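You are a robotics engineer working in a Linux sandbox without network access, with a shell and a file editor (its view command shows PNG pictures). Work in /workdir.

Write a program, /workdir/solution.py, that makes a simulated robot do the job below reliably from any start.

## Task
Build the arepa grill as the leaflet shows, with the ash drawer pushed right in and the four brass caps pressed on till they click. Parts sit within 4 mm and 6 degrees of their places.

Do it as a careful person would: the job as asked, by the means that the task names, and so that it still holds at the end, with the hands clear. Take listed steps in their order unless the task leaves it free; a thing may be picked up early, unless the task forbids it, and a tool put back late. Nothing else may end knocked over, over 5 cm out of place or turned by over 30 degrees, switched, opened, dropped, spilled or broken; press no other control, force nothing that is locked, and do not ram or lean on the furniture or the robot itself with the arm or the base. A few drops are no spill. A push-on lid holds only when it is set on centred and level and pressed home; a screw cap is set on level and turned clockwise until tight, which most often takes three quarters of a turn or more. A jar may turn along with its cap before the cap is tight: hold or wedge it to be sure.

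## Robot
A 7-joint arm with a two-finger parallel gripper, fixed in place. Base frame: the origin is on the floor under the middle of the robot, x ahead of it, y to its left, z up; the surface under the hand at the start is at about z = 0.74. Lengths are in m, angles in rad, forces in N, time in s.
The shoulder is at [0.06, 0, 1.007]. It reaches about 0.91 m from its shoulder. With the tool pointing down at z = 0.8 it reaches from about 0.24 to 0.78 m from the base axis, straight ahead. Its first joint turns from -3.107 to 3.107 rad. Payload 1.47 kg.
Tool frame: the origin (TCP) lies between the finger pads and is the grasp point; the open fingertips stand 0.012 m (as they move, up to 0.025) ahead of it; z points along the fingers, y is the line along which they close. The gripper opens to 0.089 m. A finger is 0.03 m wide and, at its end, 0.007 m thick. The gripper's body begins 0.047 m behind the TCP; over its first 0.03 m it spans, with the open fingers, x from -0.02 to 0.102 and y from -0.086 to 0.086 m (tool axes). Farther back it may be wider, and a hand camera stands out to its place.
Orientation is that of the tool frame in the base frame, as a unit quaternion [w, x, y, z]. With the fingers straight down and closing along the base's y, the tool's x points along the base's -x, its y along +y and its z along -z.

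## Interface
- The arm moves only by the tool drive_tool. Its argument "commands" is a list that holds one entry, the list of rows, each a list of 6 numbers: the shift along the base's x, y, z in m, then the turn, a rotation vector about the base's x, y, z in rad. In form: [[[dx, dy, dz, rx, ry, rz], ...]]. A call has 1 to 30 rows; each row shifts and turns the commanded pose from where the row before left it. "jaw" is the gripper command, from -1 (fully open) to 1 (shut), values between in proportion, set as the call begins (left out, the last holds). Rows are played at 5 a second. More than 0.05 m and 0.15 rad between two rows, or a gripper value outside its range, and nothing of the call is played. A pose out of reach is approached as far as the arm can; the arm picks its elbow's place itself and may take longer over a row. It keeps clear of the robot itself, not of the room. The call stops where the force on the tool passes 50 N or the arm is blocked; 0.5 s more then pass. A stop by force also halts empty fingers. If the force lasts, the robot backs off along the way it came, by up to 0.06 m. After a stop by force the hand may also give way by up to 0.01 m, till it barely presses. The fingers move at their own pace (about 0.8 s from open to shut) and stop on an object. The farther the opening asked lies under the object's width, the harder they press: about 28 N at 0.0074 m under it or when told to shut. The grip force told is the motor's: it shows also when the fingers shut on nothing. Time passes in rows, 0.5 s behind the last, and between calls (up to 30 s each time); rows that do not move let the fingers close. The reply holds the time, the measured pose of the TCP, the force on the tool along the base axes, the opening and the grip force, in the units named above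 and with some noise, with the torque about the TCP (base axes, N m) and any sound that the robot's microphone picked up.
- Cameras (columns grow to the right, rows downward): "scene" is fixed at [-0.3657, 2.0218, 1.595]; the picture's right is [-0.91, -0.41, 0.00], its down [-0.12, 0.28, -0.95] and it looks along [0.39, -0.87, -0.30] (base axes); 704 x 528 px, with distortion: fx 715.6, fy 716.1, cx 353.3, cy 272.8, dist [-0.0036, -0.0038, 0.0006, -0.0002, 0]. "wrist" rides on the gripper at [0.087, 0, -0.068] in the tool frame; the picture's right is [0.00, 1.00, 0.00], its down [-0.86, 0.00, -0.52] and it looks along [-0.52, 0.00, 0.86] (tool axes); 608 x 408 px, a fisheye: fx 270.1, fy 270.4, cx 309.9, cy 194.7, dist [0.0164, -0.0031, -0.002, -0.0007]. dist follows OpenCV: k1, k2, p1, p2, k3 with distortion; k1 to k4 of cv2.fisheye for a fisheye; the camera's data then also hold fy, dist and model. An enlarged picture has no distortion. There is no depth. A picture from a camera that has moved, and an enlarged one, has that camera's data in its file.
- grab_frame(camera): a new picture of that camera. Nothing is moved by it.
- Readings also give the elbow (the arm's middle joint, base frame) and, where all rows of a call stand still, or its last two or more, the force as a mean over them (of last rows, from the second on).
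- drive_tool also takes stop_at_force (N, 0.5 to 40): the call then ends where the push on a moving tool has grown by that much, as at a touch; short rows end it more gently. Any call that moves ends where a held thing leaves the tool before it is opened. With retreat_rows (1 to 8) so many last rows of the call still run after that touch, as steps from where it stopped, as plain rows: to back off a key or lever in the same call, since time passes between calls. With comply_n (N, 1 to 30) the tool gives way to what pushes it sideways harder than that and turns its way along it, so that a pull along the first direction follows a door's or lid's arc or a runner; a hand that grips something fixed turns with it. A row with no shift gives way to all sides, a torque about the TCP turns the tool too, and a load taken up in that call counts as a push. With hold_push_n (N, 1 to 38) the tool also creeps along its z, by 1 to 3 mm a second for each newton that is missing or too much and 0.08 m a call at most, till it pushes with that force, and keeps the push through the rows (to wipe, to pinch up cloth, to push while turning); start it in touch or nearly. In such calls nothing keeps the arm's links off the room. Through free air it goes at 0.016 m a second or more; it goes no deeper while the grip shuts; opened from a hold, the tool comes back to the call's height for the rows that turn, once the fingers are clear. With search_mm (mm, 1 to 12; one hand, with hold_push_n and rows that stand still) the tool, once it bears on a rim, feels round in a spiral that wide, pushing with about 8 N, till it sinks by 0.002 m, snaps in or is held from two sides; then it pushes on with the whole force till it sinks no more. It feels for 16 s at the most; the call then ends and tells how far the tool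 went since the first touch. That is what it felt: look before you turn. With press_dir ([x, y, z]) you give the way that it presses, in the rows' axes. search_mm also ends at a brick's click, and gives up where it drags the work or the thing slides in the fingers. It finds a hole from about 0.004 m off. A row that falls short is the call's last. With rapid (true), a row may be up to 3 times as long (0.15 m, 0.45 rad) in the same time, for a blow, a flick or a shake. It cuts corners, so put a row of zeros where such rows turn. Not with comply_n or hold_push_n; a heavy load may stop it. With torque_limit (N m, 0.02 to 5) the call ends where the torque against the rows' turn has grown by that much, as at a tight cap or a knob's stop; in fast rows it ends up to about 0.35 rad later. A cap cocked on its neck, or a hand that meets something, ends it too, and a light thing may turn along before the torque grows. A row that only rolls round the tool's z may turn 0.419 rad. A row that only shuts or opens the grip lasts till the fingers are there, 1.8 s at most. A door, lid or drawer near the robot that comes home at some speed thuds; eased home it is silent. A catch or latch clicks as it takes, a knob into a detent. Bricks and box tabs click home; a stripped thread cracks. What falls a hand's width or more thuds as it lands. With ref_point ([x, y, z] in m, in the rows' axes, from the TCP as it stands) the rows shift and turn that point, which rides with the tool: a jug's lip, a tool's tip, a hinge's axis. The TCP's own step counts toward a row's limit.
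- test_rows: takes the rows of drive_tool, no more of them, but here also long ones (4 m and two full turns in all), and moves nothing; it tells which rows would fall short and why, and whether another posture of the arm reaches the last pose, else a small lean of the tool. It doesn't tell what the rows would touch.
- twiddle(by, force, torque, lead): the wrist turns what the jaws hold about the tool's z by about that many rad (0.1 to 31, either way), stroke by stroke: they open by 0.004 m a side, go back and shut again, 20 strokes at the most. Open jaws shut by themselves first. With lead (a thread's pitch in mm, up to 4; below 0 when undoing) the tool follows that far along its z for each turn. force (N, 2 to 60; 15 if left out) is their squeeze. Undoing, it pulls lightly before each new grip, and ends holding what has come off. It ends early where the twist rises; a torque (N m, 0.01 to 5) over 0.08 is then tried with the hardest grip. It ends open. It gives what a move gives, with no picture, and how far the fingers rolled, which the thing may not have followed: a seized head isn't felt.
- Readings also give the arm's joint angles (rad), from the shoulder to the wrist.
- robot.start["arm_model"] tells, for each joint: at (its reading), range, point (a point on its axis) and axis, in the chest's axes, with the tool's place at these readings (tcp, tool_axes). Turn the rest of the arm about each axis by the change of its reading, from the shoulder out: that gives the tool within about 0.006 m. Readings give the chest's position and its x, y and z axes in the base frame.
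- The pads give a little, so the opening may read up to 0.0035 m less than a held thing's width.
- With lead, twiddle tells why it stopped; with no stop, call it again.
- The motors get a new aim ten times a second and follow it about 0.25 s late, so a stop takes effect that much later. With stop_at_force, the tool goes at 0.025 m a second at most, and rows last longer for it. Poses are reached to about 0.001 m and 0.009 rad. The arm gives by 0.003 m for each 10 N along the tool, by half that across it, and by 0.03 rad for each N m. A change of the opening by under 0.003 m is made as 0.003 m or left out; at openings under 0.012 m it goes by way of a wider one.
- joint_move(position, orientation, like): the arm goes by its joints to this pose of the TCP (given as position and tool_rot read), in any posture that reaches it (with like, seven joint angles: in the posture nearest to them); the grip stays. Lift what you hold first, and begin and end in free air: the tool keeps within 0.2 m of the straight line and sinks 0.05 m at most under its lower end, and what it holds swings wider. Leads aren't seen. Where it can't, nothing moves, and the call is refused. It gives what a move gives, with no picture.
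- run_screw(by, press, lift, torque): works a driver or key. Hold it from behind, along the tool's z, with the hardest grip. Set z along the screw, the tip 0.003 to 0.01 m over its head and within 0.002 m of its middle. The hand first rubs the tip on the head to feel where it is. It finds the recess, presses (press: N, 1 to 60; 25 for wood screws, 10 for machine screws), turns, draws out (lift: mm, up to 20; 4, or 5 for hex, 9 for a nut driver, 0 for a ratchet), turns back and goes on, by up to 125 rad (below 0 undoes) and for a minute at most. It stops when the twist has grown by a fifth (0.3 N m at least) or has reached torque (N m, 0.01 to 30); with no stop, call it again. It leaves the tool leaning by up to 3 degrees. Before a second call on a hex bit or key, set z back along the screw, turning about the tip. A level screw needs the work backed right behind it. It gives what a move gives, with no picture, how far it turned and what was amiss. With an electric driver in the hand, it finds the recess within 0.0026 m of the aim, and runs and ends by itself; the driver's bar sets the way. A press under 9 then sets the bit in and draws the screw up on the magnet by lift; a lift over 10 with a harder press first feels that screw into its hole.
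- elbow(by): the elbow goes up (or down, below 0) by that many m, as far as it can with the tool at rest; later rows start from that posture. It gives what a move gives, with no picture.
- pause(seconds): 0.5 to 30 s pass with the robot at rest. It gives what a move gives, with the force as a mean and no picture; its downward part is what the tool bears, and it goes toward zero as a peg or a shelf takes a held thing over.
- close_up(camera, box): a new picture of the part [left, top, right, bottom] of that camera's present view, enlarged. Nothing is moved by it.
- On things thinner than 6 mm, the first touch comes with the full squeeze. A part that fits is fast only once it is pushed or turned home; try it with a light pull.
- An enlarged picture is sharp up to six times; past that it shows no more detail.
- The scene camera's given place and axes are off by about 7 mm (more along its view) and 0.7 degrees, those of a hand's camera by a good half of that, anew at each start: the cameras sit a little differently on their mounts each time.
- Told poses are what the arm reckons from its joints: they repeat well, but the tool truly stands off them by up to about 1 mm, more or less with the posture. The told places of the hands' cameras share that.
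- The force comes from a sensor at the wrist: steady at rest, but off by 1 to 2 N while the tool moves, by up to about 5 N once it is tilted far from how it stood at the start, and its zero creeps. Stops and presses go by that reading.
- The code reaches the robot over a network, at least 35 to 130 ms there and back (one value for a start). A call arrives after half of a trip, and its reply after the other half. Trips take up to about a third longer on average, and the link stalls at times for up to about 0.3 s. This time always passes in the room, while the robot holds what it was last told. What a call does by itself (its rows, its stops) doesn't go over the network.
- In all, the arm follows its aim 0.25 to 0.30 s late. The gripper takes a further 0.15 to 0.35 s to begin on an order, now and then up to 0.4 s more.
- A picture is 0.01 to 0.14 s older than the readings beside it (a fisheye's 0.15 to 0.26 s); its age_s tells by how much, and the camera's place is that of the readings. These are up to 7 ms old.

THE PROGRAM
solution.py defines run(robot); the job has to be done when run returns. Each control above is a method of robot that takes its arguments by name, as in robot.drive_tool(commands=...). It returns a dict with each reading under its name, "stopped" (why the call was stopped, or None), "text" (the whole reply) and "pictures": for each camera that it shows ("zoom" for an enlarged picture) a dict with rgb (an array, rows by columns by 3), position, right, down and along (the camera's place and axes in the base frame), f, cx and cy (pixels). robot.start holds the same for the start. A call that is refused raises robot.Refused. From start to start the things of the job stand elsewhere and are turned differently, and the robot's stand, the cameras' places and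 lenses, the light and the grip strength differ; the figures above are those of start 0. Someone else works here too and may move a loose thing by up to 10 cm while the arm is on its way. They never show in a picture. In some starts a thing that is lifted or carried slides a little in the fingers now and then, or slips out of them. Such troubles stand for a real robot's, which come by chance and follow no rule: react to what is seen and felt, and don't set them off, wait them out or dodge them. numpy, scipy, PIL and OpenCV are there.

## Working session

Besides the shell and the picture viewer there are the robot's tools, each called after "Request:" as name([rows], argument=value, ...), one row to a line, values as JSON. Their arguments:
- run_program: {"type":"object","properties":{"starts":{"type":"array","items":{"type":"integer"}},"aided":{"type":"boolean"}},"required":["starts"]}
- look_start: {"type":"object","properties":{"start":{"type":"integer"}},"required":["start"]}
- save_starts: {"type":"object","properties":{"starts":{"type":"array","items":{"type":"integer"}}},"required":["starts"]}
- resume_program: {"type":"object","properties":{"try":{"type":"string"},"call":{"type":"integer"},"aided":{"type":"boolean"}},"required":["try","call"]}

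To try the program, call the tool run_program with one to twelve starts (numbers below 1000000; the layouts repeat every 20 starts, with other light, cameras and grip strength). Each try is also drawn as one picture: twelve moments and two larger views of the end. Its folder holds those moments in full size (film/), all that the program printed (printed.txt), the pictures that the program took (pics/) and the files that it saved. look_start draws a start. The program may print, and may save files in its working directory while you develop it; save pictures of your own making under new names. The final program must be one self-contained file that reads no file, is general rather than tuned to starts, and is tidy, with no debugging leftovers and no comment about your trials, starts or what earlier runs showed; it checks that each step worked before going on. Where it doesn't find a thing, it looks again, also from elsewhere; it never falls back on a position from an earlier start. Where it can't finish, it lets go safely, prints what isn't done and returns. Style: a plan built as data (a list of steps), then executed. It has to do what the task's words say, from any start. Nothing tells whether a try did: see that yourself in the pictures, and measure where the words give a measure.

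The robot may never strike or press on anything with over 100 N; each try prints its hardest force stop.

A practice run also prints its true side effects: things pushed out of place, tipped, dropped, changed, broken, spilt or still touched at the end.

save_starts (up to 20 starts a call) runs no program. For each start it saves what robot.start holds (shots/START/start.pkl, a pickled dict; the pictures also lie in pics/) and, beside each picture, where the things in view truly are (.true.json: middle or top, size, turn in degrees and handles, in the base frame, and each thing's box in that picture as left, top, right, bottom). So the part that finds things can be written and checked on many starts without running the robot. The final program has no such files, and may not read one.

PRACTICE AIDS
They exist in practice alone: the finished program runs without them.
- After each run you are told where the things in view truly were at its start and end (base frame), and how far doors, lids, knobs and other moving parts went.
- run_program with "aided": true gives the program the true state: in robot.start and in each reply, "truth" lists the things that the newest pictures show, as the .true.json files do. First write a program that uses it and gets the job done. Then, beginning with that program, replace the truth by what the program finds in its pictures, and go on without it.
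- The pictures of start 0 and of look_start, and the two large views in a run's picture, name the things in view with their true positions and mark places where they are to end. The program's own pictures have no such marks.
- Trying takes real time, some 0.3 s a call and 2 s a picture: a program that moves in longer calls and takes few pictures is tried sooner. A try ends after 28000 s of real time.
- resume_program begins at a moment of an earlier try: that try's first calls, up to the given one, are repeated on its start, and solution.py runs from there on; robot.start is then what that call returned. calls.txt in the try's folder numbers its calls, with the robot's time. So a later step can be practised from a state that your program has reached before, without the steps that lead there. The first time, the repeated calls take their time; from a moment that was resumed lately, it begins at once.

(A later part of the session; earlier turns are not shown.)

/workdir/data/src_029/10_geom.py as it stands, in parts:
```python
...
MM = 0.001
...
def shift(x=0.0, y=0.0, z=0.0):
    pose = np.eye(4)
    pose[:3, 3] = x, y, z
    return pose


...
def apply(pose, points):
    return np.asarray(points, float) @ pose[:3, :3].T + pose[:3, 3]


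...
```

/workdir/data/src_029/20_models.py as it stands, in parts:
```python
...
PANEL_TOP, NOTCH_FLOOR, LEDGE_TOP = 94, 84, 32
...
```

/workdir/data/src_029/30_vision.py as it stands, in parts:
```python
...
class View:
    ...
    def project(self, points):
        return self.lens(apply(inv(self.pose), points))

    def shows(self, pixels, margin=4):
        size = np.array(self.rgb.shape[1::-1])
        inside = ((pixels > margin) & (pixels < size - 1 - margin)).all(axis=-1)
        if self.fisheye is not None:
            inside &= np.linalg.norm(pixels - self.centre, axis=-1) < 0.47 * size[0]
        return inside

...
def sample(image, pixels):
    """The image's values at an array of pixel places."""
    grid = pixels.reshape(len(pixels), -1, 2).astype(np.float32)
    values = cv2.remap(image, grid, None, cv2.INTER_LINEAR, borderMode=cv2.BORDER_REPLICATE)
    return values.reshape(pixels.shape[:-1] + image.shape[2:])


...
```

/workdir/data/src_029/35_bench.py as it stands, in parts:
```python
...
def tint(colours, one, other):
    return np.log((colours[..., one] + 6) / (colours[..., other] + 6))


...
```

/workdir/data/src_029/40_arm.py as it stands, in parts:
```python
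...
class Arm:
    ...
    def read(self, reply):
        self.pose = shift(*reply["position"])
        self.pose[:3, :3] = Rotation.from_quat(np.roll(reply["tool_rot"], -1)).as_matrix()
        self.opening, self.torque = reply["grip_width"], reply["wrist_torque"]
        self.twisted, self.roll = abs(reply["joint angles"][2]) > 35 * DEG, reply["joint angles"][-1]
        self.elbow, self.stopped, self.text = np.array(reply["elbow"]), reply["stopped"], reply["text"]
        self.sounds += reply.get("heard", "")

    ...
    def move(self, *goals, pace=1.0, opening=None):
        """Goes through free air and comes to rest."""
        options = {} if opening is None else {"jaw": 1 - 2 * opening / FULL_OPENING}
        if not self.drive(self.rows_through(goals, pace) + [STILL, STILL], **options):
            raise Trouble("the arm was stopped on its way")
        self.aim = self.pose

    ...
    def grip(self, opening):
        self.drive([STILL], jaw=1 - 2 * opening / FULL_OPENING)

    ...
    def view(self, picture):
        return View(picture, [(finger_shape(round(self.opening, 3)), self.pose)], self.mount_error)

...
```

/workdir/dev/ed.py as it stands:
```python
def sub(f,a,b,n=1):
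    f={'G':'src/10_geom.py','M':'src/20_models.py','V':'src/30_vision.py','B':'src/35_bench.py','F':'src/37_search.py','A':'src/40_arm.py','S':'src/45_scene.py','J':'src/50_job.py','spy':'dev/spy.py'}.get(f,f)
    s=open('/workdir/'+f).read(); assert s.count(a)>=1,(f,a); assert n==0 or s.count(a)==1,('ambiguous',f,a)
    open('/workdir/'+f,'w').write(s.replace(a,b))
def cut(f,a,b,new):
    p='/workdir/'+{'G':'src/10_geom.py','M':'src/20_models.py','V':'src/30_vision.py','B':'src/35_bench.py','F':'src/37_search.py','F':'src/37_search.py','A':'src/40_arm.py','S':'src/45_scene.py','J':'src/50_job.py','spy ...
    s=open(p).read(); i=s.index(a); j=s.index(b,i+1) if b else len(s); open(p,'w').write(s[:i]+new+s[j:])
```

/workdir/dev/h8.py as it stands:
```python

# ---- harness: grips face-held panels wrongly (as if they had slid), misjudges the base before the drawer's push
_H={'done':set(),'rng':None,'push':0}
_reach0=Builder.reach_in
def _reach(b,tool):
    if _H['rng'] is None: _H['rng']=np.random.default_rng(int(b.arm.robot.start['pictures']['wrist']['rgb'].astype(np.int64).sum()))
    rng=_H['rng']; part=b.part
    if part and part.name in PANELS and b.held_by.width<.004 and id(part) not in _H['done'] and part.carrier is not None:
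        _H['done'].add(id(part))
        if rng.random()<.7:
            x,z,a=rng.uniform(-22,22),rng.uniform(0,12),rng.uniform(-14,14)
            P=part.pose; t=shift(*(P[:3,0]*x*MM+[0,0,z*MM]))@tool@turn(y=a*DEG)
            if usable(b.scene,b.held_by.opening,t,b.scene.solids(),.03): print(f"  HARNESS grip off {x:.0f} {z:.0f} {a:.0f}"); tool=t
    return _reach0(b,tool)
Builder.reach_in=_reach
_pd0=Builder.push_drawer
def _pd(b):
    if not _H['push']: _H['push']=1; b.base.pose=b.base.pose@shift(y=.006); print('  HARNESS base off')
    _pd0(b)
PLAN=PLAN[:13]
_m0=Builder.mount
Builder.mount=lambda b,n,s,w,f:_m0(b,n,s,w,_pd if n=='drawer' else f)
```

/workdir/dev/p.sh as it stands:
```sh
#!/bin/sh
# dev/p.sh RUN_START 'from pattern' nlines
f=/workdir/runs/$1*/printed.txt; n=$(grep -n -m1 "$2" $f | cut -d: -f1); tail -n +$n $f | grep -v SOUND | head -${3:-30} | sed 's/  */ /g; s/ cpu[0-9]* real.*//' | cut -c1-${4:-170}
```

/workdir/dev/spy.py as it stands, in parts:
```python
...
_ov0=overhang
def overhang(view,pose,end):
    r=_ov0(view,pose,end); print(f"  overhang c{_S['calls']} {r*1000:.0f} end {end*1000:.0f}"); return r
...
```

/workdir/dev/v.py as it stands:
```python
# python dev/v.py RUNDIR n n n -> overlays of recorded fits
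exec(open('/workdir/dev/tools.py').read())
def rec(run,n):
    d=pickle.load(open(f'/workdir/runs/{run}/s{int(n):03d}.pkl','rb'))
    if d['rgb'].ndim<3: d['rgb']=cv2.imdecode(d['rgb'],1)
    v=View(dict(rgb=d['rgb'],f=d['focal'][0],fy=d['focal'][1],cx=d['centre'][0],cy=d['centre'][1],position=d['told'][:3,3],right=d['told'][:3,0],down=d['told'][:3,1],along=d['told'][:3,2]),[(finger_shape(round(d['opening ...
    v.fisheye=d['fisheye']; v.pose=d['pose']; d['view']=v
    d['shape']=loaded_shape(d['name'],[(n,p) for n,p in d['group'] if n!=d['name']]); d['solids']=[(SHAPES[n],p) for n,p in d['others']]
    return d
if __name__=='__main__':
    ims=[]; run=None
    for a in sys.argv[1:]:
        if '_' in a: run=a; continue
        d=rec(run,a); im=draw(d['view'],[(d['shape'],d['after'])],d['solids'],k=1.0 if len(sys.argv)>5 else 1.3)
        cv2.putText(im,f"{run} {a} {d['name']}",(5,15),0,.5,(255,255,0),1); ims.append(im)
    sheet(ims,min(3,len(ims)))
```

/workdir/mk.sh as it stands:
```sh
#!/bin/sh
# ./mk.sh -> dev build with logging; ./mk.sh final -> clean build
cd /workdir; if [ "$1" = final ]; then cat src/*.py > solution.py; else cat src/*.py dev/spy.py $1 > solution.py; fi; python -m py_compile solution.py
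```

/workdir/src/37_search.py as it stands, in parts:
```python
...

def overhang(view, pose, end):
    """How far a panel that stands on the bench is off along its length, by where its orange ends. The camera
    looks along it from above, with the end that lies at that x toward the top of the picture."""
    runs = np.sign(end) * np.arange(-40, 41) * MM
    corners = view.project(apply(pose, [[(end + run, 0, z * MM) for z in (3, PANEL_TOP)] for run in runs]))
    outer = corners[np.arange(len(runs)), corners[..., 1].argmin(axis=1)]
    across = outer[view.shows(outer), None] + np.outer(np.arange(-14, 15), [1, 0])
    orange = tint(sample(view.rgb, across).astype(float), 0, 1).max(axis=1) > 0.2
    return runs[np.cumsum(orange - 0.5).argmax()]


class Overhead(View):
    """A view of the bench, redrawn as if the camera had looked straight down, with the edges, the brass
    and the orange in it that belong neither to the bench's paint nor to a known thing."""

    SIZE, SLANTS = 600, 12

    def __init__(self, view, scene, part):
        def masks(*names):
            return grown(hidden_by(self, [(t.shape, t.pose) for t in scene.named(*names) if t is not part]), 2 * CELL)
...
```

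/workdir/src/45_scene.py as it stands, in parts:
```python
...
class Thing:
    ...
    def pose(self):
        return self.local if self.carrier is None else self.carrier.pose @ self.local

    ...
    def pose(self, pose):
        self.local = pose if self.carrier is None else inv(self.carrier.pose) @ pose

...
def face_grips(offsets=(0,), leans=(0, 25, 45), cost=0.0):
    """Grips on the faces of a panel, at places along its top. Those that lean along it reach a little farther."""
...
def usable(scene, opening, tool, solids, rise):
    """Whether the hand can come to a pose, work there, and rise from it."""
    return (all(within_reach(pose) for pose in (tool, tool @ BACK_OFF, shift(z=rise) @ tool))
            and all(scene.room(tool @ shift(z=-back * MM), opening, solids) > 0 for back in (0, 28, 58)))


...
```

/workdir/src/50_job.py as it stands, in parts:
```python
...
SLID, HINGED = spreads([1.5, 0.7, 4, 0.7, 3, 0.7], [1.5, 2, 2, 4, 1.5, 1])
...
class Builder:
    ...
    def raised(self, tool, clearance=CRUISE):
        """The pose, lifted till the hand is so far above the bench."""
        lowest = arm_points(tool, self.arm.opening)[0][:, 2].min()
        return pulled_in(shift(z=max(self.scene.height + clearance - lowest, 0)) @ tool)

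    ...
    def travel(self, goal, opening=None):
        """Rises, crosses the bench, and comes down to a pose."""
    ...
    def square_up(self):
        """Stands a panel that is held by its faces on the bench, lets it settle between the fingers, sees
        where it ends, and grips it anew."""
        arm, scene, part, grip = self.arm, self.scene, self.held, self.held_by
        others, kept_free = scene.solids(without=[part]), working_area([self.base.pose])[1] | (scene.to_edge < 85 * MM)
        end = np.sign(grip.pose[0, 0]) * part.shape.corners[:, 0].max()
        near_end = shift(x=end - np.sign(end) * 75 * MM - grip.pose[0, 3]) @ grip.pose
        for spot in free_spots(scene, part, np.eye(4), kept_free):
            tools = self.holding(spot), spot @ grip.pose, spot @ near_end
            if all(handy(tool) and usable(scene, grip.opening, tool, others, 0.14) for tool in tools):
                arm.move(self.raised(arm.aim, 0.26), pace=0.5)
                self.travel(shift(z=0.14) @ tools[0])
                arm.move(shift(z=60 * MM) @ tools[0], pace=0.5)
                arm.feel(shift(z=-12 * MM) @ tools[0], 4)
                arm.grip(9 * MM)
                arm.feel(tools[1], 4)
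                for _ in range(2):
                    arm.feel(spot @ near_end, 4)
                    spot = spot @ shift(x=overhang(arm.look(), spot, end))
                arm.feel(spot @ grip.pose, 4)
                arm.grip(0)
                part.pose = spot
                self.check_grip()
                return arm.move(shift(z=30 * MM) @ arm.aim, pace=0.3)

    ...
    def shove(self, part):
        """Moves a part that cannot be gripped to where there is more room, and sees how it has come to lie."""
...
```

View /workdir/pics/m.png

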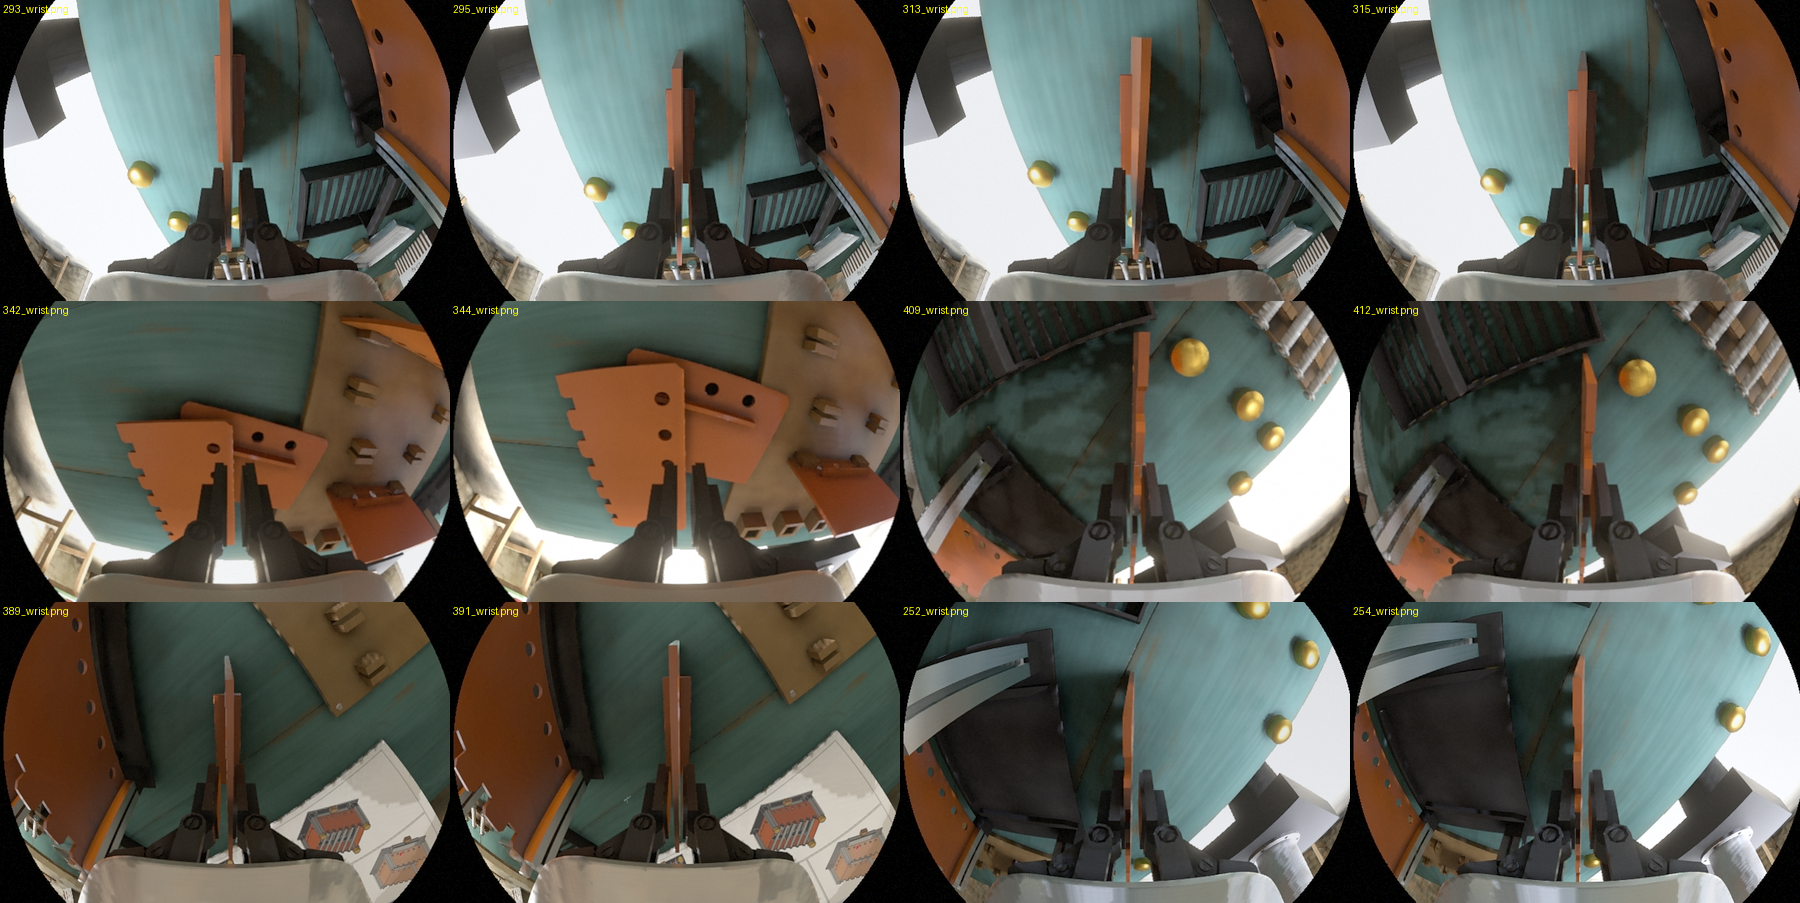

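```bash
cd /workdir && dev/p.sh 030_start196 '== side panel 1' 12; OMP_NUM_THREADS=1 python dev/v.py 030_start196 63 64; python - <<'E'
from PIL import Image; import numpy as np
for n in (409,412):
    a=np.array(Image.open(f'/workdir/runs/030_start196/pics/{n}_wrist.png').convert('RGB')).astype(float)
    r=np.log((a[...,0]+6)/(a[...,1]+6))[:130:4,304:333].max(1); print(' '.join(f'{x*10:.0f}' for x in r))
E
```

```text
== side panel 1 of 2 c274 t548
 take side panel [588.8 265.5 749.7] cost 0.0 lean 0 w 3 stretch 0.521 roll -63
 s63 c277 side panel sup 0.83/156 d[-0.9 -2.1 0.0][-1.6 0.1 -0.0] vs truth [0.6 -0.3 -0.3] yaw 0.0 tilt 1
 HARNESS grip off -6 4 14
 s64 c285 side panel (held) sup 0.64>0.65>0.65>0.64/105 d[0.6 -0.7 0.4][-0.2 -0.1 -0.8] vs truth [4.0 -2.3 3.3] yaw 0.5 tilt 14 slid [-4.1 -0.7 3.7]
 s65 c285 base sup 0.78/453 d[0.4 0.8 0.0][0.0 0.0 0.1] vs truth [0.8 0.3 3.7] yaw -0.2 tilt 0
 c289 t586 at [524.7 54.2 891.2] F[2.2 -1.0 -0.9] w2.7 touch 
side panel 1 of 2: the side panel did not go down
 square up c290
 c294 t600 at [510.3 428.3 890.1] F[1.7 -0.5 -1.2] w2.7 touch 
 overhang c298 -40 end 100
 overhang c300 -10 end 100
4 2 3 3 2 2 2 2 2 1 1 7 7 7 7 7 7 7 7 7 7 7 7 7 7 7 7 7 7 8 8 7 7
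3 2 2 3 2 2 2 3 2 3 2 2 2 2 2 1 2 1 6 7 8 8 8 8 8 8 8 8 7 7 7 7 7
```

View /workdir/pics/m.png

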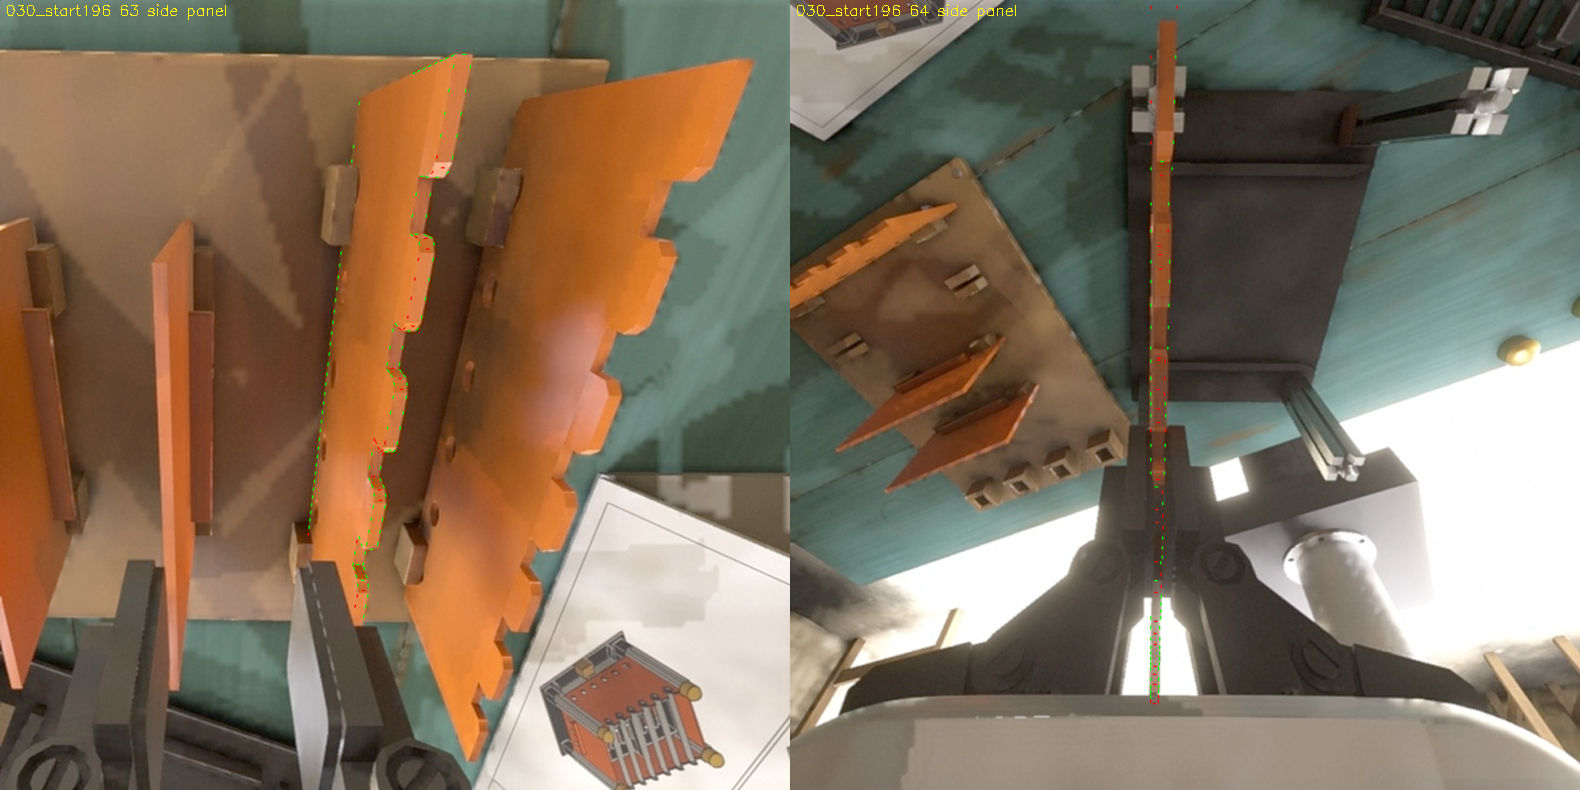

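```bash
cd /workdir && cat > /tmp/e.py <<'E'
exec(open('/workdir/dev/ed.py').read())
sub('J','''        near_end = shift(x=end - np.sign(end) * 75 * MM - grip.pose[0, 3]) @ grip.pose
''','''        near_end = face_grips([end / MM - np.sign(end) * 75], [25])[int(end < 0)].pose
''')
sub('J','''usable(scene, grip.opening, tool, others, 0.14) for tool in tools):
                arm.move(self.raised(arm.aim, 0.26), pace=0.5)
                self.travel(shift(z=0.14) @ tools[0])
                arm.move(shift(z=60 * MM) @ tools[0], pace=0.5)
''','''usable(scene, grip.opening, tool, others, 0.2) for tool in tools):
                arm.move(self.raised(arm.aim, 0.27), pace=0.5)
                self.travel(shift(z=0.2) @ tools[0])
                arm.move(shift(z=75 * MM) @ tools[0], pace=0.5)
''')
cut('F','def overhang(','class Overhead','''def overhang(view, pose, end):
    """How far a panel that stands on the bench is off along its length, by where the orange of its top ends.
    The camera looks along it, toward the end that should lie at that x."""
    runs = np.sign(end) * np.arange(-35, 41) * MM
    top = view.project(apply(pose, [(end + run, 0, PANEL_TOP * MM) for run in runs]))
    across = top[view.shows(top), None] + np.outer(np.arange(-14, 15), [1, 0])
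    redness = tint(sample(view.rgb, across).astype(float), 0, 1).max(axis=1)
    return runs[np.cumsum(redness - 0.55 * redness.max()).argmax()]


''')
E
python /tmp/e.py; sed -i 's/PLAN=PLAN\[:13\]/PLAN=PLAN[:11]/' dev/h8.py; ./mk.sh dev/h8.py
```

```text
(no output)
```

Request:
run_program(starts=[205,207,208,209,212,213,215,218], aided=true)

```text
start 205: the program ran to its end; ended at 1061 s after 499 calls; force stops 0; side effects: none; picture: runs/031_start205/film.png
truly, at the start (base frame, m): grill base middle [0.517, -0.074, 0.757], turned 179.0 degrees; grooved corner post middle [0.385, 0.29, 0.813], turned -90.0 degrees; grooved corner post middle [0.385, 0.236, 0.813], turned -90.0 degrees; grooved corner post middle [0.385, 0.182, 0.813], turned -90.0 degrees; grooved corner post middle [0.385, 0.128, 0.813], turned -90.0 degrees; notched side panel middle [0.639, 0.215, 0.797], turned -90.0 degrees; ledged end panel middle [0.534, 0.215, 0.797], turned -90.0 degrees; notched side panel middle [0.589, 0.215, 0.797], turned -90.0 degrees; ledged end panel middle [0.481, 0.215, 0.797], turned -90.0 degrees; ash drawer middle [0.745, -0.493, 0.749], turned 128.0 degrees; charcoal grate middle [0.59, -0.277, 0.762], turned -18.0 degrees; grill bar middle [0.349, -0.468, 0.765], turned 0.0 degrees; grill bar middle [0.377, -0.468, 0.765], turned 0.0 degrees; grill bar middle [0.403, -0.468, 0.765], turned 0.0 degrees; grill bar middle [0.431, -0.468, 0.765], turned 0.0 degrees; grill bar middle [0.459, -0.468, 0.765], turned 0.0 degrees
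truly, at the end (base frame, m): grill base middle [0.557, -0.101, 0.757], turned -76.0 degrees; grooved corner post middle [0.515, -0.22, 0.815], turned -76.0 degrees; grooved corner post middle [0.464, -0.016, 0.815], turned -76.0 degrees; grooved corner post middle [0.651, -0.186, 0.815], turned -76.0 degrees; grooved corner post middle [0.6, 0.018, 0.815], turned -76.0 degrees; notched side panel middle [0.49, -0.117, 0.821], turned 104.0 degrees; ledged end panel middle [0.583, -0.203, 0.821], turned -166.0 degrees; notched side panel middle [0.626, -0.084, 0.821], turned 104.0 degrees; ledged end panel middle [0.533, 0.001, 0.821], turned -166.0 degrees; ash drawer middle [0.745, -0.493, 0.749], turned 128.0 degrees; charcoal grate middle [0.63, -0.33, 0.762], turned 12.0 degrees; grill bar middle [0.349, -0.468, 0.765], turned 0.0 degrees; grill bar middle [0.377, -0.468, 0.765], turned 0.0 degrees; grill bar middle [0.403, -0.468, 0.765], turned 0.0 degrees; grill bar middle [0.431, -0.468, 0.765], turned 0.0 degrees; grill bar middle [0.459, -0.468, 0.765], turned 0.0 degrees
                                                                                                                                                                                                                                                                                                                                                                                                                                                                                                                                                                                                                                                                                                                                                                                                                                                                                                                                                                                                                                                                                                                                                                                                                                                                                                                                                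                                                                                                                                                                                                                                                                                                                                                                                                                                                                                                                                                                                                                                                                                                                                                                                                                                                                                                                                                                                                                                                                                                                                                                                                              END c499 t1061 cpu169 real1152 rss456

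start 207: the program ran to its end; ended at 706 s after 353 calls; force stops 0; side effects: none; picture: runs/031_start207/film.png
truly, at the start (base frame, m): grill base middle [0.612, -0.113, 0.757], turned -137.0 degrees; grooved corner post middle [0.435, 0.24, 0.813], turned -90.0 degrees; grooved corner post middle [0.435, 0.186, 0.813], turned -90.0 degrees; grooved corner post middle [0.435, 0.132, 0.813], turned -90.0 degrees; grooved corner post middle [0.435, 0.078, 0.813], turned -90.0 degrees; notched side panel middle [0.689, 0.165, 0.797], turned -90.0 degrees; ledged end panel middle [0.584, 0.165, 0.797], turned -90.0 degrees; notched side panel middle [0.639, 0.165, 0.797], turned -90.0 degrees; ledged end panel middle [0.531, 0.165, 0.797], turned -90.0 degrees; ash drawer middle [0.68, -0.571, 0.749], turned -91.0 degrees; charcoal grate middle [0.599, -0.343, 0.762], turned 1.0 degrees; grill bar middle [0.399, -0.518, 0.765], turned 0.0 degrees; grill bar middle [0.427, -0.518, 0.765], turned 0.0 degrees; grill bar middle [0.453, -0.518, 0.765], turned 0.0 degrees; grill bar middle [0.481, -0.518, 0.765], turned 0.0 degrees; grill bar middle [0.509, -0.518, 0.765], turned 0.0 degrees
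truly, at the end (base frame, m): grill base middle [0.565, -0.116, 0.757], turned -81.0 degrees; grooved corner post middle [0.512, -0.231, 0.815], turned -81.0 degrees; grooved corner post middle [0.479, -0.023, 0.815], turned -81.0 degrees; grooved corner post middle [0.651, -0.209, 0.815], turned -81.0 degrees; grooved corner post middle [0.618, -0.001, 0.815], turned -81.0 degrees; notched side panel middle [0.496, -0.126, 0.821], turned 99.0 degrees; ledged end panel middle [0.581, -0.22, 0.821], turned -171.0 degrees; notched side panel middle [0.634, -0.105, 0.821], turned -81.0 degrees; ledged end panel middle [0.548, -0.013, 0.821], turned -171.0 degrees; ash drawer middle [0.68, -0.571, 0.749], turned -91.0 degrees; charcoal grate middle [0.671, -0.37, 0.762], turned 31.0 degrees; grill bar middle [0.399, -0.518, 0.765], turned 0.0 degrees; grill bar middle [0.427, -0.518, 0.765], turned 0.0 degrees; grill bar middle [0.453, -0.518, 0.765], turned 0.0 degrees; grill bar middle [0.481, -0.518, 0.765], turned 0.0 degrees; grill bar middle [0.509, -0.518, 0.765], turned 0.0 degrees
                                                                                                                                                                                                                                                                                                                                                                                                                                                                                                                                                                                                                                                                                                                                                                                                                                                                                                                                                                                                                                                                                                                                                                                                                                                                                                                                            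                                                                                                                                                                                                                                                                                                                                                                                                                                                                                                                                                                                                                                                                                                                                                                                                                                                                                                                                                                                                                                                                                                                                                                                                                     END c353 t706 cpu86 real781 rss460

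start 208: the program ran to its end; ended at 1065 s after 530 calls; force stops 0; side effects: none; picture: runs/031_start208/film.png
truly, at the start (base frame, m): grill base middle [0.49, -0.055, 0.757], turned -175.0 degrees; grooved corner post middle [0.385, 0.24, 0.813], turned -90.0 degrees; grooved corner post middle [0.385, 0.186, 0.813], turned -90.0 degrees; grooved corner post middle [0.385, 0.132, 0.813], turned -90.0 degrees; grooved corner post middle [0.385, 0.078, 0.813], turned -90.0 degrees; notched side panel middle [0.639, 0.165, 0.797], turned -90.0 degrees; ledged end panel middle [0.534, 0.165, 0.797], turned -90.0 degrees; notched side panel middle [0.589, 0.165, 0.797], turned -90.0 degrees; ledged end panel middle [0.481, 0.165, 0.797], turned -90.0 degrees; ash drawer middle [0.693, -0.515, 0.749], turned -57.0 degrees; charcoal grate middle [0.575, -0.264, 0.762], turned 18.0 degrees; grill bar middle [0.349, -0.518, 0.765], turned 0.0 degrees; grill bar middle [0.377, -0.518, 0.765], turned 0.0 degrees; grill bar middle [0.403, -0.518, 0.765], turned 0.0 degrees; grill bar middle [0.431, -0.518, 0.765], turned 0.0 degrees; grill bar middle [0.459, -0.518, 0.765], turned 0.0 degrees
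truly, at the end (base frame, m): grill base middle [0.562, -0.127, 0.757], turned -82.0 degrees; grooved corner post middle [0.508, -0.241, 0.815], turned -82.0 degrees; grooved corner post middle [0.478, -0.033, 0.815], turned -81.0 degrees; grooved corner post middle [0.647, -0.221, 0.815], turned -82.0 degrees; grooved corner post middle [0.616, -0.013, 0.815], turned -82.0 degrees; notched side panel middle [0.493, -0.138, 0.821], turned 98.0 degrees; ledged end panel middle [0.578, -0.231, 0.821], turned -171.0 degrees; notched side panel middle [0.632, -0.117, 0.821], turned -82.0 degrees; ledged end panel middle [0.548, -0.023, 0.821], turned -171.0 degrees; ash drawer middle [0.693, -0.515, 0.749], turned -57.0 degrees; charcoal grate middle [0.611, -0.37, 0.762], turned 19.0 degrees; grill bar middle [0.349, -0.518, 0.765], turned 0.0 degrees; grill bar middle [0.377, -0.518, 0.765], turned 0.0 degrees; grill bar middle [0.403, -0.518, 0.765], turned 0.0 degrees; grill bar middle [0.431, -0.518, 0.765], turned 0.0 degrees; grill bar middle [0.459, -0.518, 0.765], turned 0.0 degrees
                                                                                                                                                                                                                                                                                                                                                                                                                                                                                                                                                                                                                                                                                                                                                                                                                                                                                                                                                                                                                                                                                                                                                                                                                                                                                                                                          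                                                                                                                                                                                                                                                                                                                                                                                                                                                                                                                                                                                                                                                                                                                                                                                                                                                                                                                                                                                                                                                                                                                                                                                                                    END c530 t1065 cpu111 real1112 rss488

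start 209: the program ran to its end; ended at 539 s after 264 calls; force stops 0; side effects: none; picture: runs/031_start209/film.png
truly, at the start (base frame, m): grill base middle [0.641, 0.012, 0.757], turned 14.0 degrees; grooved corner post middle [0.485, 0.39, 0.813], turned -90.0 degrees; grooved corner post middle [0.485, 0.336, 0.813], turned -90.0 degrees; grooved corner post middle [0.485, 0.282, 0.813], turned -90.0 degrees; grooved corner post middle [0.485, 0.228, 0.813], turned -90.0 degrees; notched side panel middle [0.739, 0.315, 0.797], turned -90.0 degrees; ledged end panel middle [0.634, 0.315, 0.797], turned -90.0 degrees; notched side panel middle [0.689, 0.315, 0.797], turned -90.0 degrees; ledged end panel middle [0.581, 0.315, 0.797], turned -90.0 degrees; ash drawer middle [0.803, -0.429, 0.749], turned 119.0 degrees; charcoal grate middle [0.672, -0.207, 0.762], turned 1.0 degrees; grill bar middle [0.449, -0.368, 0.765], turned 0.0 degrees; grill bar middle [0.477, -0.368, 0.765], turned 0.0 degrees; grill bar middle [0.503, -0.368, 0.765], turned 0.0 degrees; grill bar middle [0.531, -0.368, 0.765], turned 0.0 degrees; grill bar middle [0.559, -0.368, 0.765], turned 0.0 degrees
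truly, at the end (base frame, m): grill base middle [0.581, 0.013, 0.757], turned -115.0 degrees; grooved corner post middle [0.473, -0.054, 0.815], turned -114.0 degrees; grooved corner post middle [0.561, 0.137, 0.815], turned -115.0 degrees; grooved corner post middle [0.6, -0.112, 0.815], turned -115.0 degrees; grooved corner post middle [0.688, 0.079, 0.815], turned -115.0 degrees; notched side panel middle [0.517, 0.042, 0.821], turned -115.0 degrees; ledged end panel middle [0.537, -0.083, 0.821], turned 155.0 degrees; notched side panel middle [0.645, -0.016, 0.821], turned -115.0 degrees; ledged end panel middle [0.625, 0.108, 0.821], turned 155.0 degrees; ash drawer middle [0.803, -0.429, 0.749], turned 119.0 degrees; charcoal grate middle [0.71, -0.169, 0.762], turned 61.0 degrees; grill bar middle [0.449, -0.368, 0.765], turned 0.0 degrees; grill bar middle [0.477, -0.368, 0.765], turned 0.0 degrees; grill bar middle [0.503, -0.368, 0.765], turned 0.0 degrees; grill bar middle [0.531, -0.368, 0.765], turned 0.0 degrees; grill bar middle [0.559, -0.368, 0.765], turned 0.0 degrees
                                                                                                                                                                                                                                                                                                                                                                                                                                                                                                                                                                                                                                                                                                                                                                                                                                                                                                                                                                                                                                                                                                                                                                                                                                                                                                                                           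                                                                                                                                                                                                                                                                                                                                                                                                                                                                                                                                                                                                                                                                                                                                                                                                                                                                                                                                                                                                                                                                                                                                                                                                                      END c264 t539 cpu31 real624 rss290

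start 212: the program ran to its end; ended at 1074 s after 509 calls; force stops 0; side effects: none; picture: runs/031_start212/film.png
truly, at the start (base frame, m): grill base middle [0.531, -0.077, 0.757], turned -135.0 degrees; grooved corner post middle [0.385, 0.29, 0.813], turned -90.0 degrees; grooved corner post middle [0.385, 0.236, 0.813], turned -90.0 degrees; grooved corner post middle [0.385, 0.182, 0.813], turned -90.0 degrees; grooved corner post middle [0.385, 0.128, 0.813], turned -90.0 degrees; notched side panel middle [0.639, 0.215, 0.797], turned -90.0 degrees; ledged end panel middle [0.534, 0.215, 0.797], turned -90.0 degrees; notched side panel middle [0.589, 0.215, 0.797], turned -90.0 degrees; ledged end panel middle [0.481, 0.215, 0.797], turned -90.0 degrees; ash drawer middle [0.674, -0.531, 0.749], turned 55.0 degrees; charcoal grate middle [0.565, -0.315, 0.762], turned 0.0 degrees; grill bar middle [0.349, -0.468, 0.765], turned 0.0 degrees; grill bar middle [0.377, -0.468, 0.765], turned 0.0 degrees; grill bar middle [0.403, -0.468, 0.765], turned 0.0 degrees; grill bar middle [0.431, -0.468, 0.765], turned 0.0 degrees; grill bar middle [0.459, -0.468, 0.765], turned 0.0 degrees
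truly, at the end (base frame, m): grill base middle [0.554, -0.086, 0.757], turned -74.0 degrees; grooved corner post middle [0.516, -0.206, 0.815], turned -73.0 degrees; grooved corner post middle [0.458, -0.005, 0.815], turned -74.0 degrees; grooved corner post middle [0.651, -0.167, 0.815], turned -74.0 degrees; grooved corner post middle [0.592, 0.035, 0.815], turned -74.0 degrees; notched side panel middle [0.487, -0.105, 0.821], turned 106.0 degrees; ledged end panel middle [0.584, -0.186, 0.821], turned -164.0 degrees; notched side panel middle [0.622, -0.066, 0.821], turned 106.0 degrees; ledged end panel middle [0.526, 0.015, 0.821], turned -164.0 degrees; ash drawer middle [0.674, -0.531, 0.749], turned 55.0 degrees; charcoal grate middle [0.565, -0.315, 0.762], turned 0.0 degrees; grill bar middle [0.403, -0.468, 0.765], turned 0.0 degrees; grill bar middle [0.431, -0.468, 0.765], turned 0.0 degrees; grill bar middle [0.459, -0.468, 0.765], turned 0.0 degrees; grill bar middle [0.487, -0.468, 0.765], turned 0.0 degrees; brass post cap middle [0.31, -0.23, 0.748], turned -136.0 degrees
                                                                                                                                                                                                                                                                                                                                                                                                                                                                                                                                                                                                                                                                                                                                                                                                                                                                                                                                                                                                                                                                                                                                                                                                                                                                                                                                      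                                                                                                                                                                                                                                                                                                                                                                                                                                                                                                                                                                                                                                                                                                                                                                                                                                                                                                                                                                                                                                                                                                                                                                                                                        END c509 t1074 cpu138 real1185 rss459

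start 213: the program ran to its end; ended at 2343 s after 1039 calls; force stops 0; side effects: ag side on the floor; picture: runs/031_start213/film.png
truly, at the start (base frame, m): grill base middle [0.66, -0.035, 0.757], turned 167.0 degrees; grooved corner post middle [0.535, 0.34, 0.813], turned -90.0 degrees; grooved corner post middle [0.535, 0.286, 0.813], turned -90.0 degrees; grooved corner post middle [0.535, 0.232, 0.813], turned -90.0 degrees; grooved corner post middle [0.535, 0.178, 0.813], turned -90.0 degrees; notched side panel middle [0.789, 0.265, 0.797], turned -90.0 degrees; ledged end panel middle [0.684, 0.265, 0.797], turned -90.0 degrees; notched side panel middle [0.739, 0.265, 0.797], turned -90.0 degrees; ledged end panel middle [0.631, 0.265, 0.797], turned -90.0 degrees; ash drawer middle [0.777, -0.49, 0.749], turned 123.0 degrees; charcoal grate middle [0.727, -0.242, 0.762], turned -1.0 degrees; grill bar middle [0.499, -0.418, 0.765], turned 0.0 degrees; grill bar middle [0.527, -0.418, 0.765], turned 0.0 degrees; grill bar middle [0.553, -0.418, 0.765], turned 0.0 degrees; grill bar middle [0.581, -0.418, 0.765], turned 0.0 degrees; grill bar middle [0.609, -0.418, 0.765], turned 0.0 degrees
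truly, at the end (base frame, m): grill base middle [0.582, -0.039, 0.757], turned -73.0 degrees; grooved corner post middle [0.546, -0.16, 0.815], turned -73.0 degrees; grooved corner post middle [0.484, 0.041, 0.815], turned -73.0 degrees; grooved corner post middle [0.679, -0.119, 0.815], turned -73.0 degrees; grooved corner post middle [0.618, 0.082, 0.815], turned -73.0 degrees; notched side panel middle [0.386, -0.138, 0.001], turned -40.0 degrees; ledged end panel middle [0.684, 0.265, 0.797], turned -90.0 degrees; notched side panel middle [0.649, -0.019, 0.821], turned 107.0 degrees; ledged end panel middle [0.631, 0.265, 0.797], turned -90.0 degrees; ash drawer middle [0.777, -0.49, 0.749], turned 123.0 degrees; charcoal grate middle [0.715, -0.264, 0.762], turned -1.0 degrees; grill bar middle [0.499, -0.418, 0.765], turned 0.0 degrees; grill bar middle [0.527, -0.418, 0.765], turned 0.0 degrees; grill bar middle [0.553, -0.418, 0.765], turned 0.0 degrees; grill bar middle [0.581, -0.418, 0.765], turned 0.0 degrees; grill bar middle [0.609, -0.418, 0.765], turned 0.0 degrees
                                                                                                                                                                                                                                                                                                                                                                                                                                                                                                                                                                                                                                                                                                                                                                                                                                                                                                                                                                                                                                                                                                                                                                                                                                                                                                                                                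                                                                                                                                                                                                                                                                                                                                                                                                                                                                                                                                                                                                                                                                                                                                                                                                                                                                                                                                                                                                                                                                                                                                                                                                             END c1039 t2343 cpu740 real2534 rss468

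start 215: the program ran to its end; ended at 686 s after 330 calls; force stops 0; side effects: none; picture: runs/031_start215/film.png
truly, at the start (base frame, m): grill base middle [0.688, 0.083, 0.757], turned -167.0 degrees; grooved corner post middle [0.535, 0.44, 0.813], turned -90.0 degrees; grooved corner post middle [0.535, 0.386, 0.813], turned -90.0 degrees; grooved corner post middle [0.535, 0.332, 0.813], turned -90.0 degrees; grooved corner post middle [0.535, 0.278, 0.813], turned -90.0 degrees; notched side panel middle [0.789, 0.365, 0.797], turned -90.0 degrees; ledged end panel middle [0.684, 0.365, 0.797], turned -90.0 degrees; notched side panel middle [0.739, 0.365, 0.797], turned -90.0 degrees; ledged end panel middle [0.631, 0.365, 0.797], turned -90.0 degrees; ash drawer middle [0.808, -0.439, 0.749], turned 167.0 degrees; charcoal grate middle [0.735, -0.137, 0.762], turned 14.0 degrees; grill bar middle [0.499, -0.318, 0.765], turned 0.0 degrees; grill bar middle [0.527, -0.318, 0.765], turned 0.0 degrees; grill bar middle [0.553, -0.318, 0.765], turned 0.0 degrees; grill bar middle [0.581, -0.318, 0.765], turned 0.0 degrees; grill bar middle [0.609, -0.318, 0.765], turned 0.0 degrees
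truly, at the end (base frame, m): grill base middle [0.573, 0.076, 0.757], turned -109.0 degrees; grooved corner post middle [0.473, -0.001, 0.815], turned -109.0 degrees; grooved corner post middle [0.54, 0.198, 0.815], turned -109.0 degrees; grooved corner post middle [0.606, -0.046, 0.815], turned -19.0 degrees; grooved corner post middle [0.673, 0.154, 0.815], turned -109.0 degrees; notched side panel middle [0.506, 0.099, 0.821], turned 71.0 degrees; ledged end panel middle [0.539, -0.024, 0.821], turned 161.0 degrees; notched side panel middle [0.639, 0.053, 0.821], turned -109.0 degrees; ledged end panel middle [0.606, 0.175, 0.821], turned 162.0 degrees; ash drawer middle [0.808, -0.439, 0.749], turned 167.0 degrees; charcoal grate middle [0.735, -0.137, 0.762], turned 14.0 degrees; grill bar middle [0.499, -0.318, 0.765], turned 0.0 degrees; grill bar middle [0.527, -0.318, 0.765], turned 0.0 degrees; grill bar middle [0.553, -0.318, 0.765], turned 0.0 degrees; grill bar middle [0.581, -0.318, 0.765], turned 0.0 degrees; grill bar middle [0.609, -0.318, 0.765], turned 0.0 degrees
                                                                                                                                                                                                                                                                                                                                                                                                                                                                                                                                                                                                                                                                                                                                                                                                                                                                                                                                                                                                                                                                                                                                                                                                                                                                                                                                             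                                                                                                                                                                                                                                                                                                                                                                                                                                                                                                                                                                                                                                                                                                                                                                                                                                                                                                                                                                                                                                                                                                                                                                                                                    END c330 t686 cpu85 real756 rss466

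start 218: the program ran to its end; ended at 751 s after 382 calls; force stops 0; side effects: none; picture: runs/031_start218/film.png
truly, at the start (base frame, m): grill base middle [0.704, -0.039, 0.757], turned 106.0 degrees; grooved corner post middle [0.535, 0.34, 0.813], turned -90.0 degrees; grooved corner post middle [0.535, 0.286, 0.813], turned -90.0 degrees; grooved corner post middle [0.535, 0.232, 0.813], turned -90.0 degrees; grooved corner post middle [0.535, 0.178, 0.813], turned -90.0 degrees; notched side panel middle [0.789, 0.265, 0.797], turned -90.0 degrees; ledged end panel middle [0.684, 0.265, 0.797], turned -90.0 degrees; notched side panel middle [0.739, 0.265, 0.797], turned -90.0 degrees; ledged end panel middle [0.631, 0.265, 0.797], turned -90.0 degrees; ash drawer middle [0.808, -0.428, 0.749], turned -97.0 degrees; charcoal grate middle [0.699, -0.258, 0.762], turned -1.0 degrees; grill bar middle [0.499, -0.418, 0.765], turned 0.0 degrees; grill bar middle [0.527, -0.418, 0.765], turned 0.0 degrees; grill bar middle [0.553, -0.418, 0.765], turned 0.0 degrees; grill bar middle [0.581, -0.418, 0.765], turned 0.0 degrees; grill bar middle [0.609, -0.418, 0.765], turned 0.0 degrees
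truly, at the end (base frame, m): grill base middle [0.592, -0.04, 0.757], turned -72.0 degrees; grooved corner post middle [0.557, -0.161, 0.815], turned -72.0 degrees; grooved corner post middle [0.493, 0.039, 0.815], turned -72.0 degrees; grooved corner post middle [0.69, -0.119, 0.815], turned -72.0 degrees; grooved corner post middle [0.627, 0.082, 0.815], turned -72.0 degrees; notched side panel middle [0.525, -0.062, 0.821], turned -72.0 degrees; ledged end panel middle [0.624, -0.14, 0.821], turned -162.0 degrees; notched side panel middle [0.659, -0.019, 0.821], turned 107.0 degrees; ledged end panel middle [0.561, 0.061, 0.821], turned -163.0 degrees; ash drawer middle [0.808, -0.428, 0.749], turned -97.0 degrees; charcoal grate middle [0.699, -0.258, 0.762], turned -1.0 degrees; grill bar middle [0.499, -0.418, 0.765], turned 0.0 degrees; grill bar middle [0.527, -0.418, 0.765], turned 0.0 degrees; grill bar middle [0.553, -0.418, 0.765], turned 0.0 degrees; grill bar middle [0.581, -0.418, 0.765], turned 0.0 degrees; grill bar middle [0.609, -0.418, 0.765], turned 0.0 degrees
                                                                                                                                                                                                                                                                                                                                                                                                                                                                                                                                                                                                                                                                                                                                                                                                                                                                                                                                                                                                                                                                                                                                                                                                                                                                                                                                              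                                                                                                                                                                                                                                                                                                                                                                                                                                                                                                                                                                                                                                                                                                                                                                                                                                                                                                                                                                                                                                                                                                                                                                                                                   END c382 t751 cpu70 real856 rss456
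```

```bash
cd /workdir && cat > dev/hs.sh <<'E'
for d in /workdir/runs/$1_*; do echo "${d##*start}: $(grep -h "HARNESS grip\|overhang\|^[a-z].* of [0-9]:\|square up\|HUNT\|shove" $d/printed.txt | sed 's/  */ /g; s/HARNESS grip off/H/; s/overhang c[0-9]* \(-*[0-9]*\).*/o\1/; s/.*has slid.*/SLID/; s/.*not go down/JAM/; s/square up/sq/; s/HUNT.*/HUNT/; s/shove.*/shove/; s/.* of [0-9]: the//; s/\(side\|end\) panel/P/' | tr '\n' ';' | cut -c1-700)"; done
E
sh dev/hs.sh 031; for d in runs/031_*; do grep -h -A1 "square up" $d/printed.txt | grep touch | awk '{printf "%s ", $6}'; done
```

```text
205:  H -11 7 9; H 1 6 10; arm was stopped on its way; HUNT; HUNT; P did not go into the rack; HUNT; HUNT; HUNT;
207:  HUNT; H 6 4 11; P is not seen in its place; HUNT; HUNT; H 14 4 -10;SLID; sq c329; o-3; o0;
208:  HUNT; H -11 3 14;JAM; sq c375; o-14; o-7; P slipped out of the fingers; HUNT; H 8 1 9;SLID; sq c435; o-3; o1; H 17 3 7;SLID; sq c470; o-10; o1; H 8 8 6;SLID; sq c505; o-2; o0;
209:  H 14 5 13;JAM; sq c161; o-34; o-1; H 17 5 -7;JAM; sq c241; o-14; o0;
212:  H -14 3 -9; P is not seen in the fingers; sq c218; o20; o-1; H -4 8 -12;SLID; sq c251; o-3; o0; H -18 3 5;JAM; sq c290; o-13; o-7;JAM; sq c310; o-2; o-1;JAM; sq c329; o-2; o-2;SLID; HUNT; HUNT; HUNT;P 2 of 2: a pose is out of reach;P 2 of 2: a pose is out of reach;P 2 of 2: a pose is out of reach; HUNT; HUNT;
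213:  HUNT; arm was stopped on its way; HUNT; shove; HUNT; shove; HUNT; shove; HUNT; arm was stopped on its way; HUNT; fingers did not close on the part; HUNT; fingers did not close on the part; HUNT; P was not found; HUNT; fingers did not close on the part; HUNT; fingers did not close on the part; HUNT; P was not found; HUNT; fingers did not close on the part;
215:  arm was stopped on its way; HUNT; H 2 11 -13;SLID; sq c305; o-4; o0;
218:  H -15 6 -0;JAM; sq c219; o14; o0; H 7 11 3;JAM; sq c277;SLID; sq c279;SLID; sq c281;SLID; HUNT;JAM;JAM;JAM; HUNT;
833.1] 866.0] 829.1] 851.1] 836.6] 861.4] 839.2] 841.0] 835.3] 836.7] 826.8] 826.9] 845.7] 844.2] 
```

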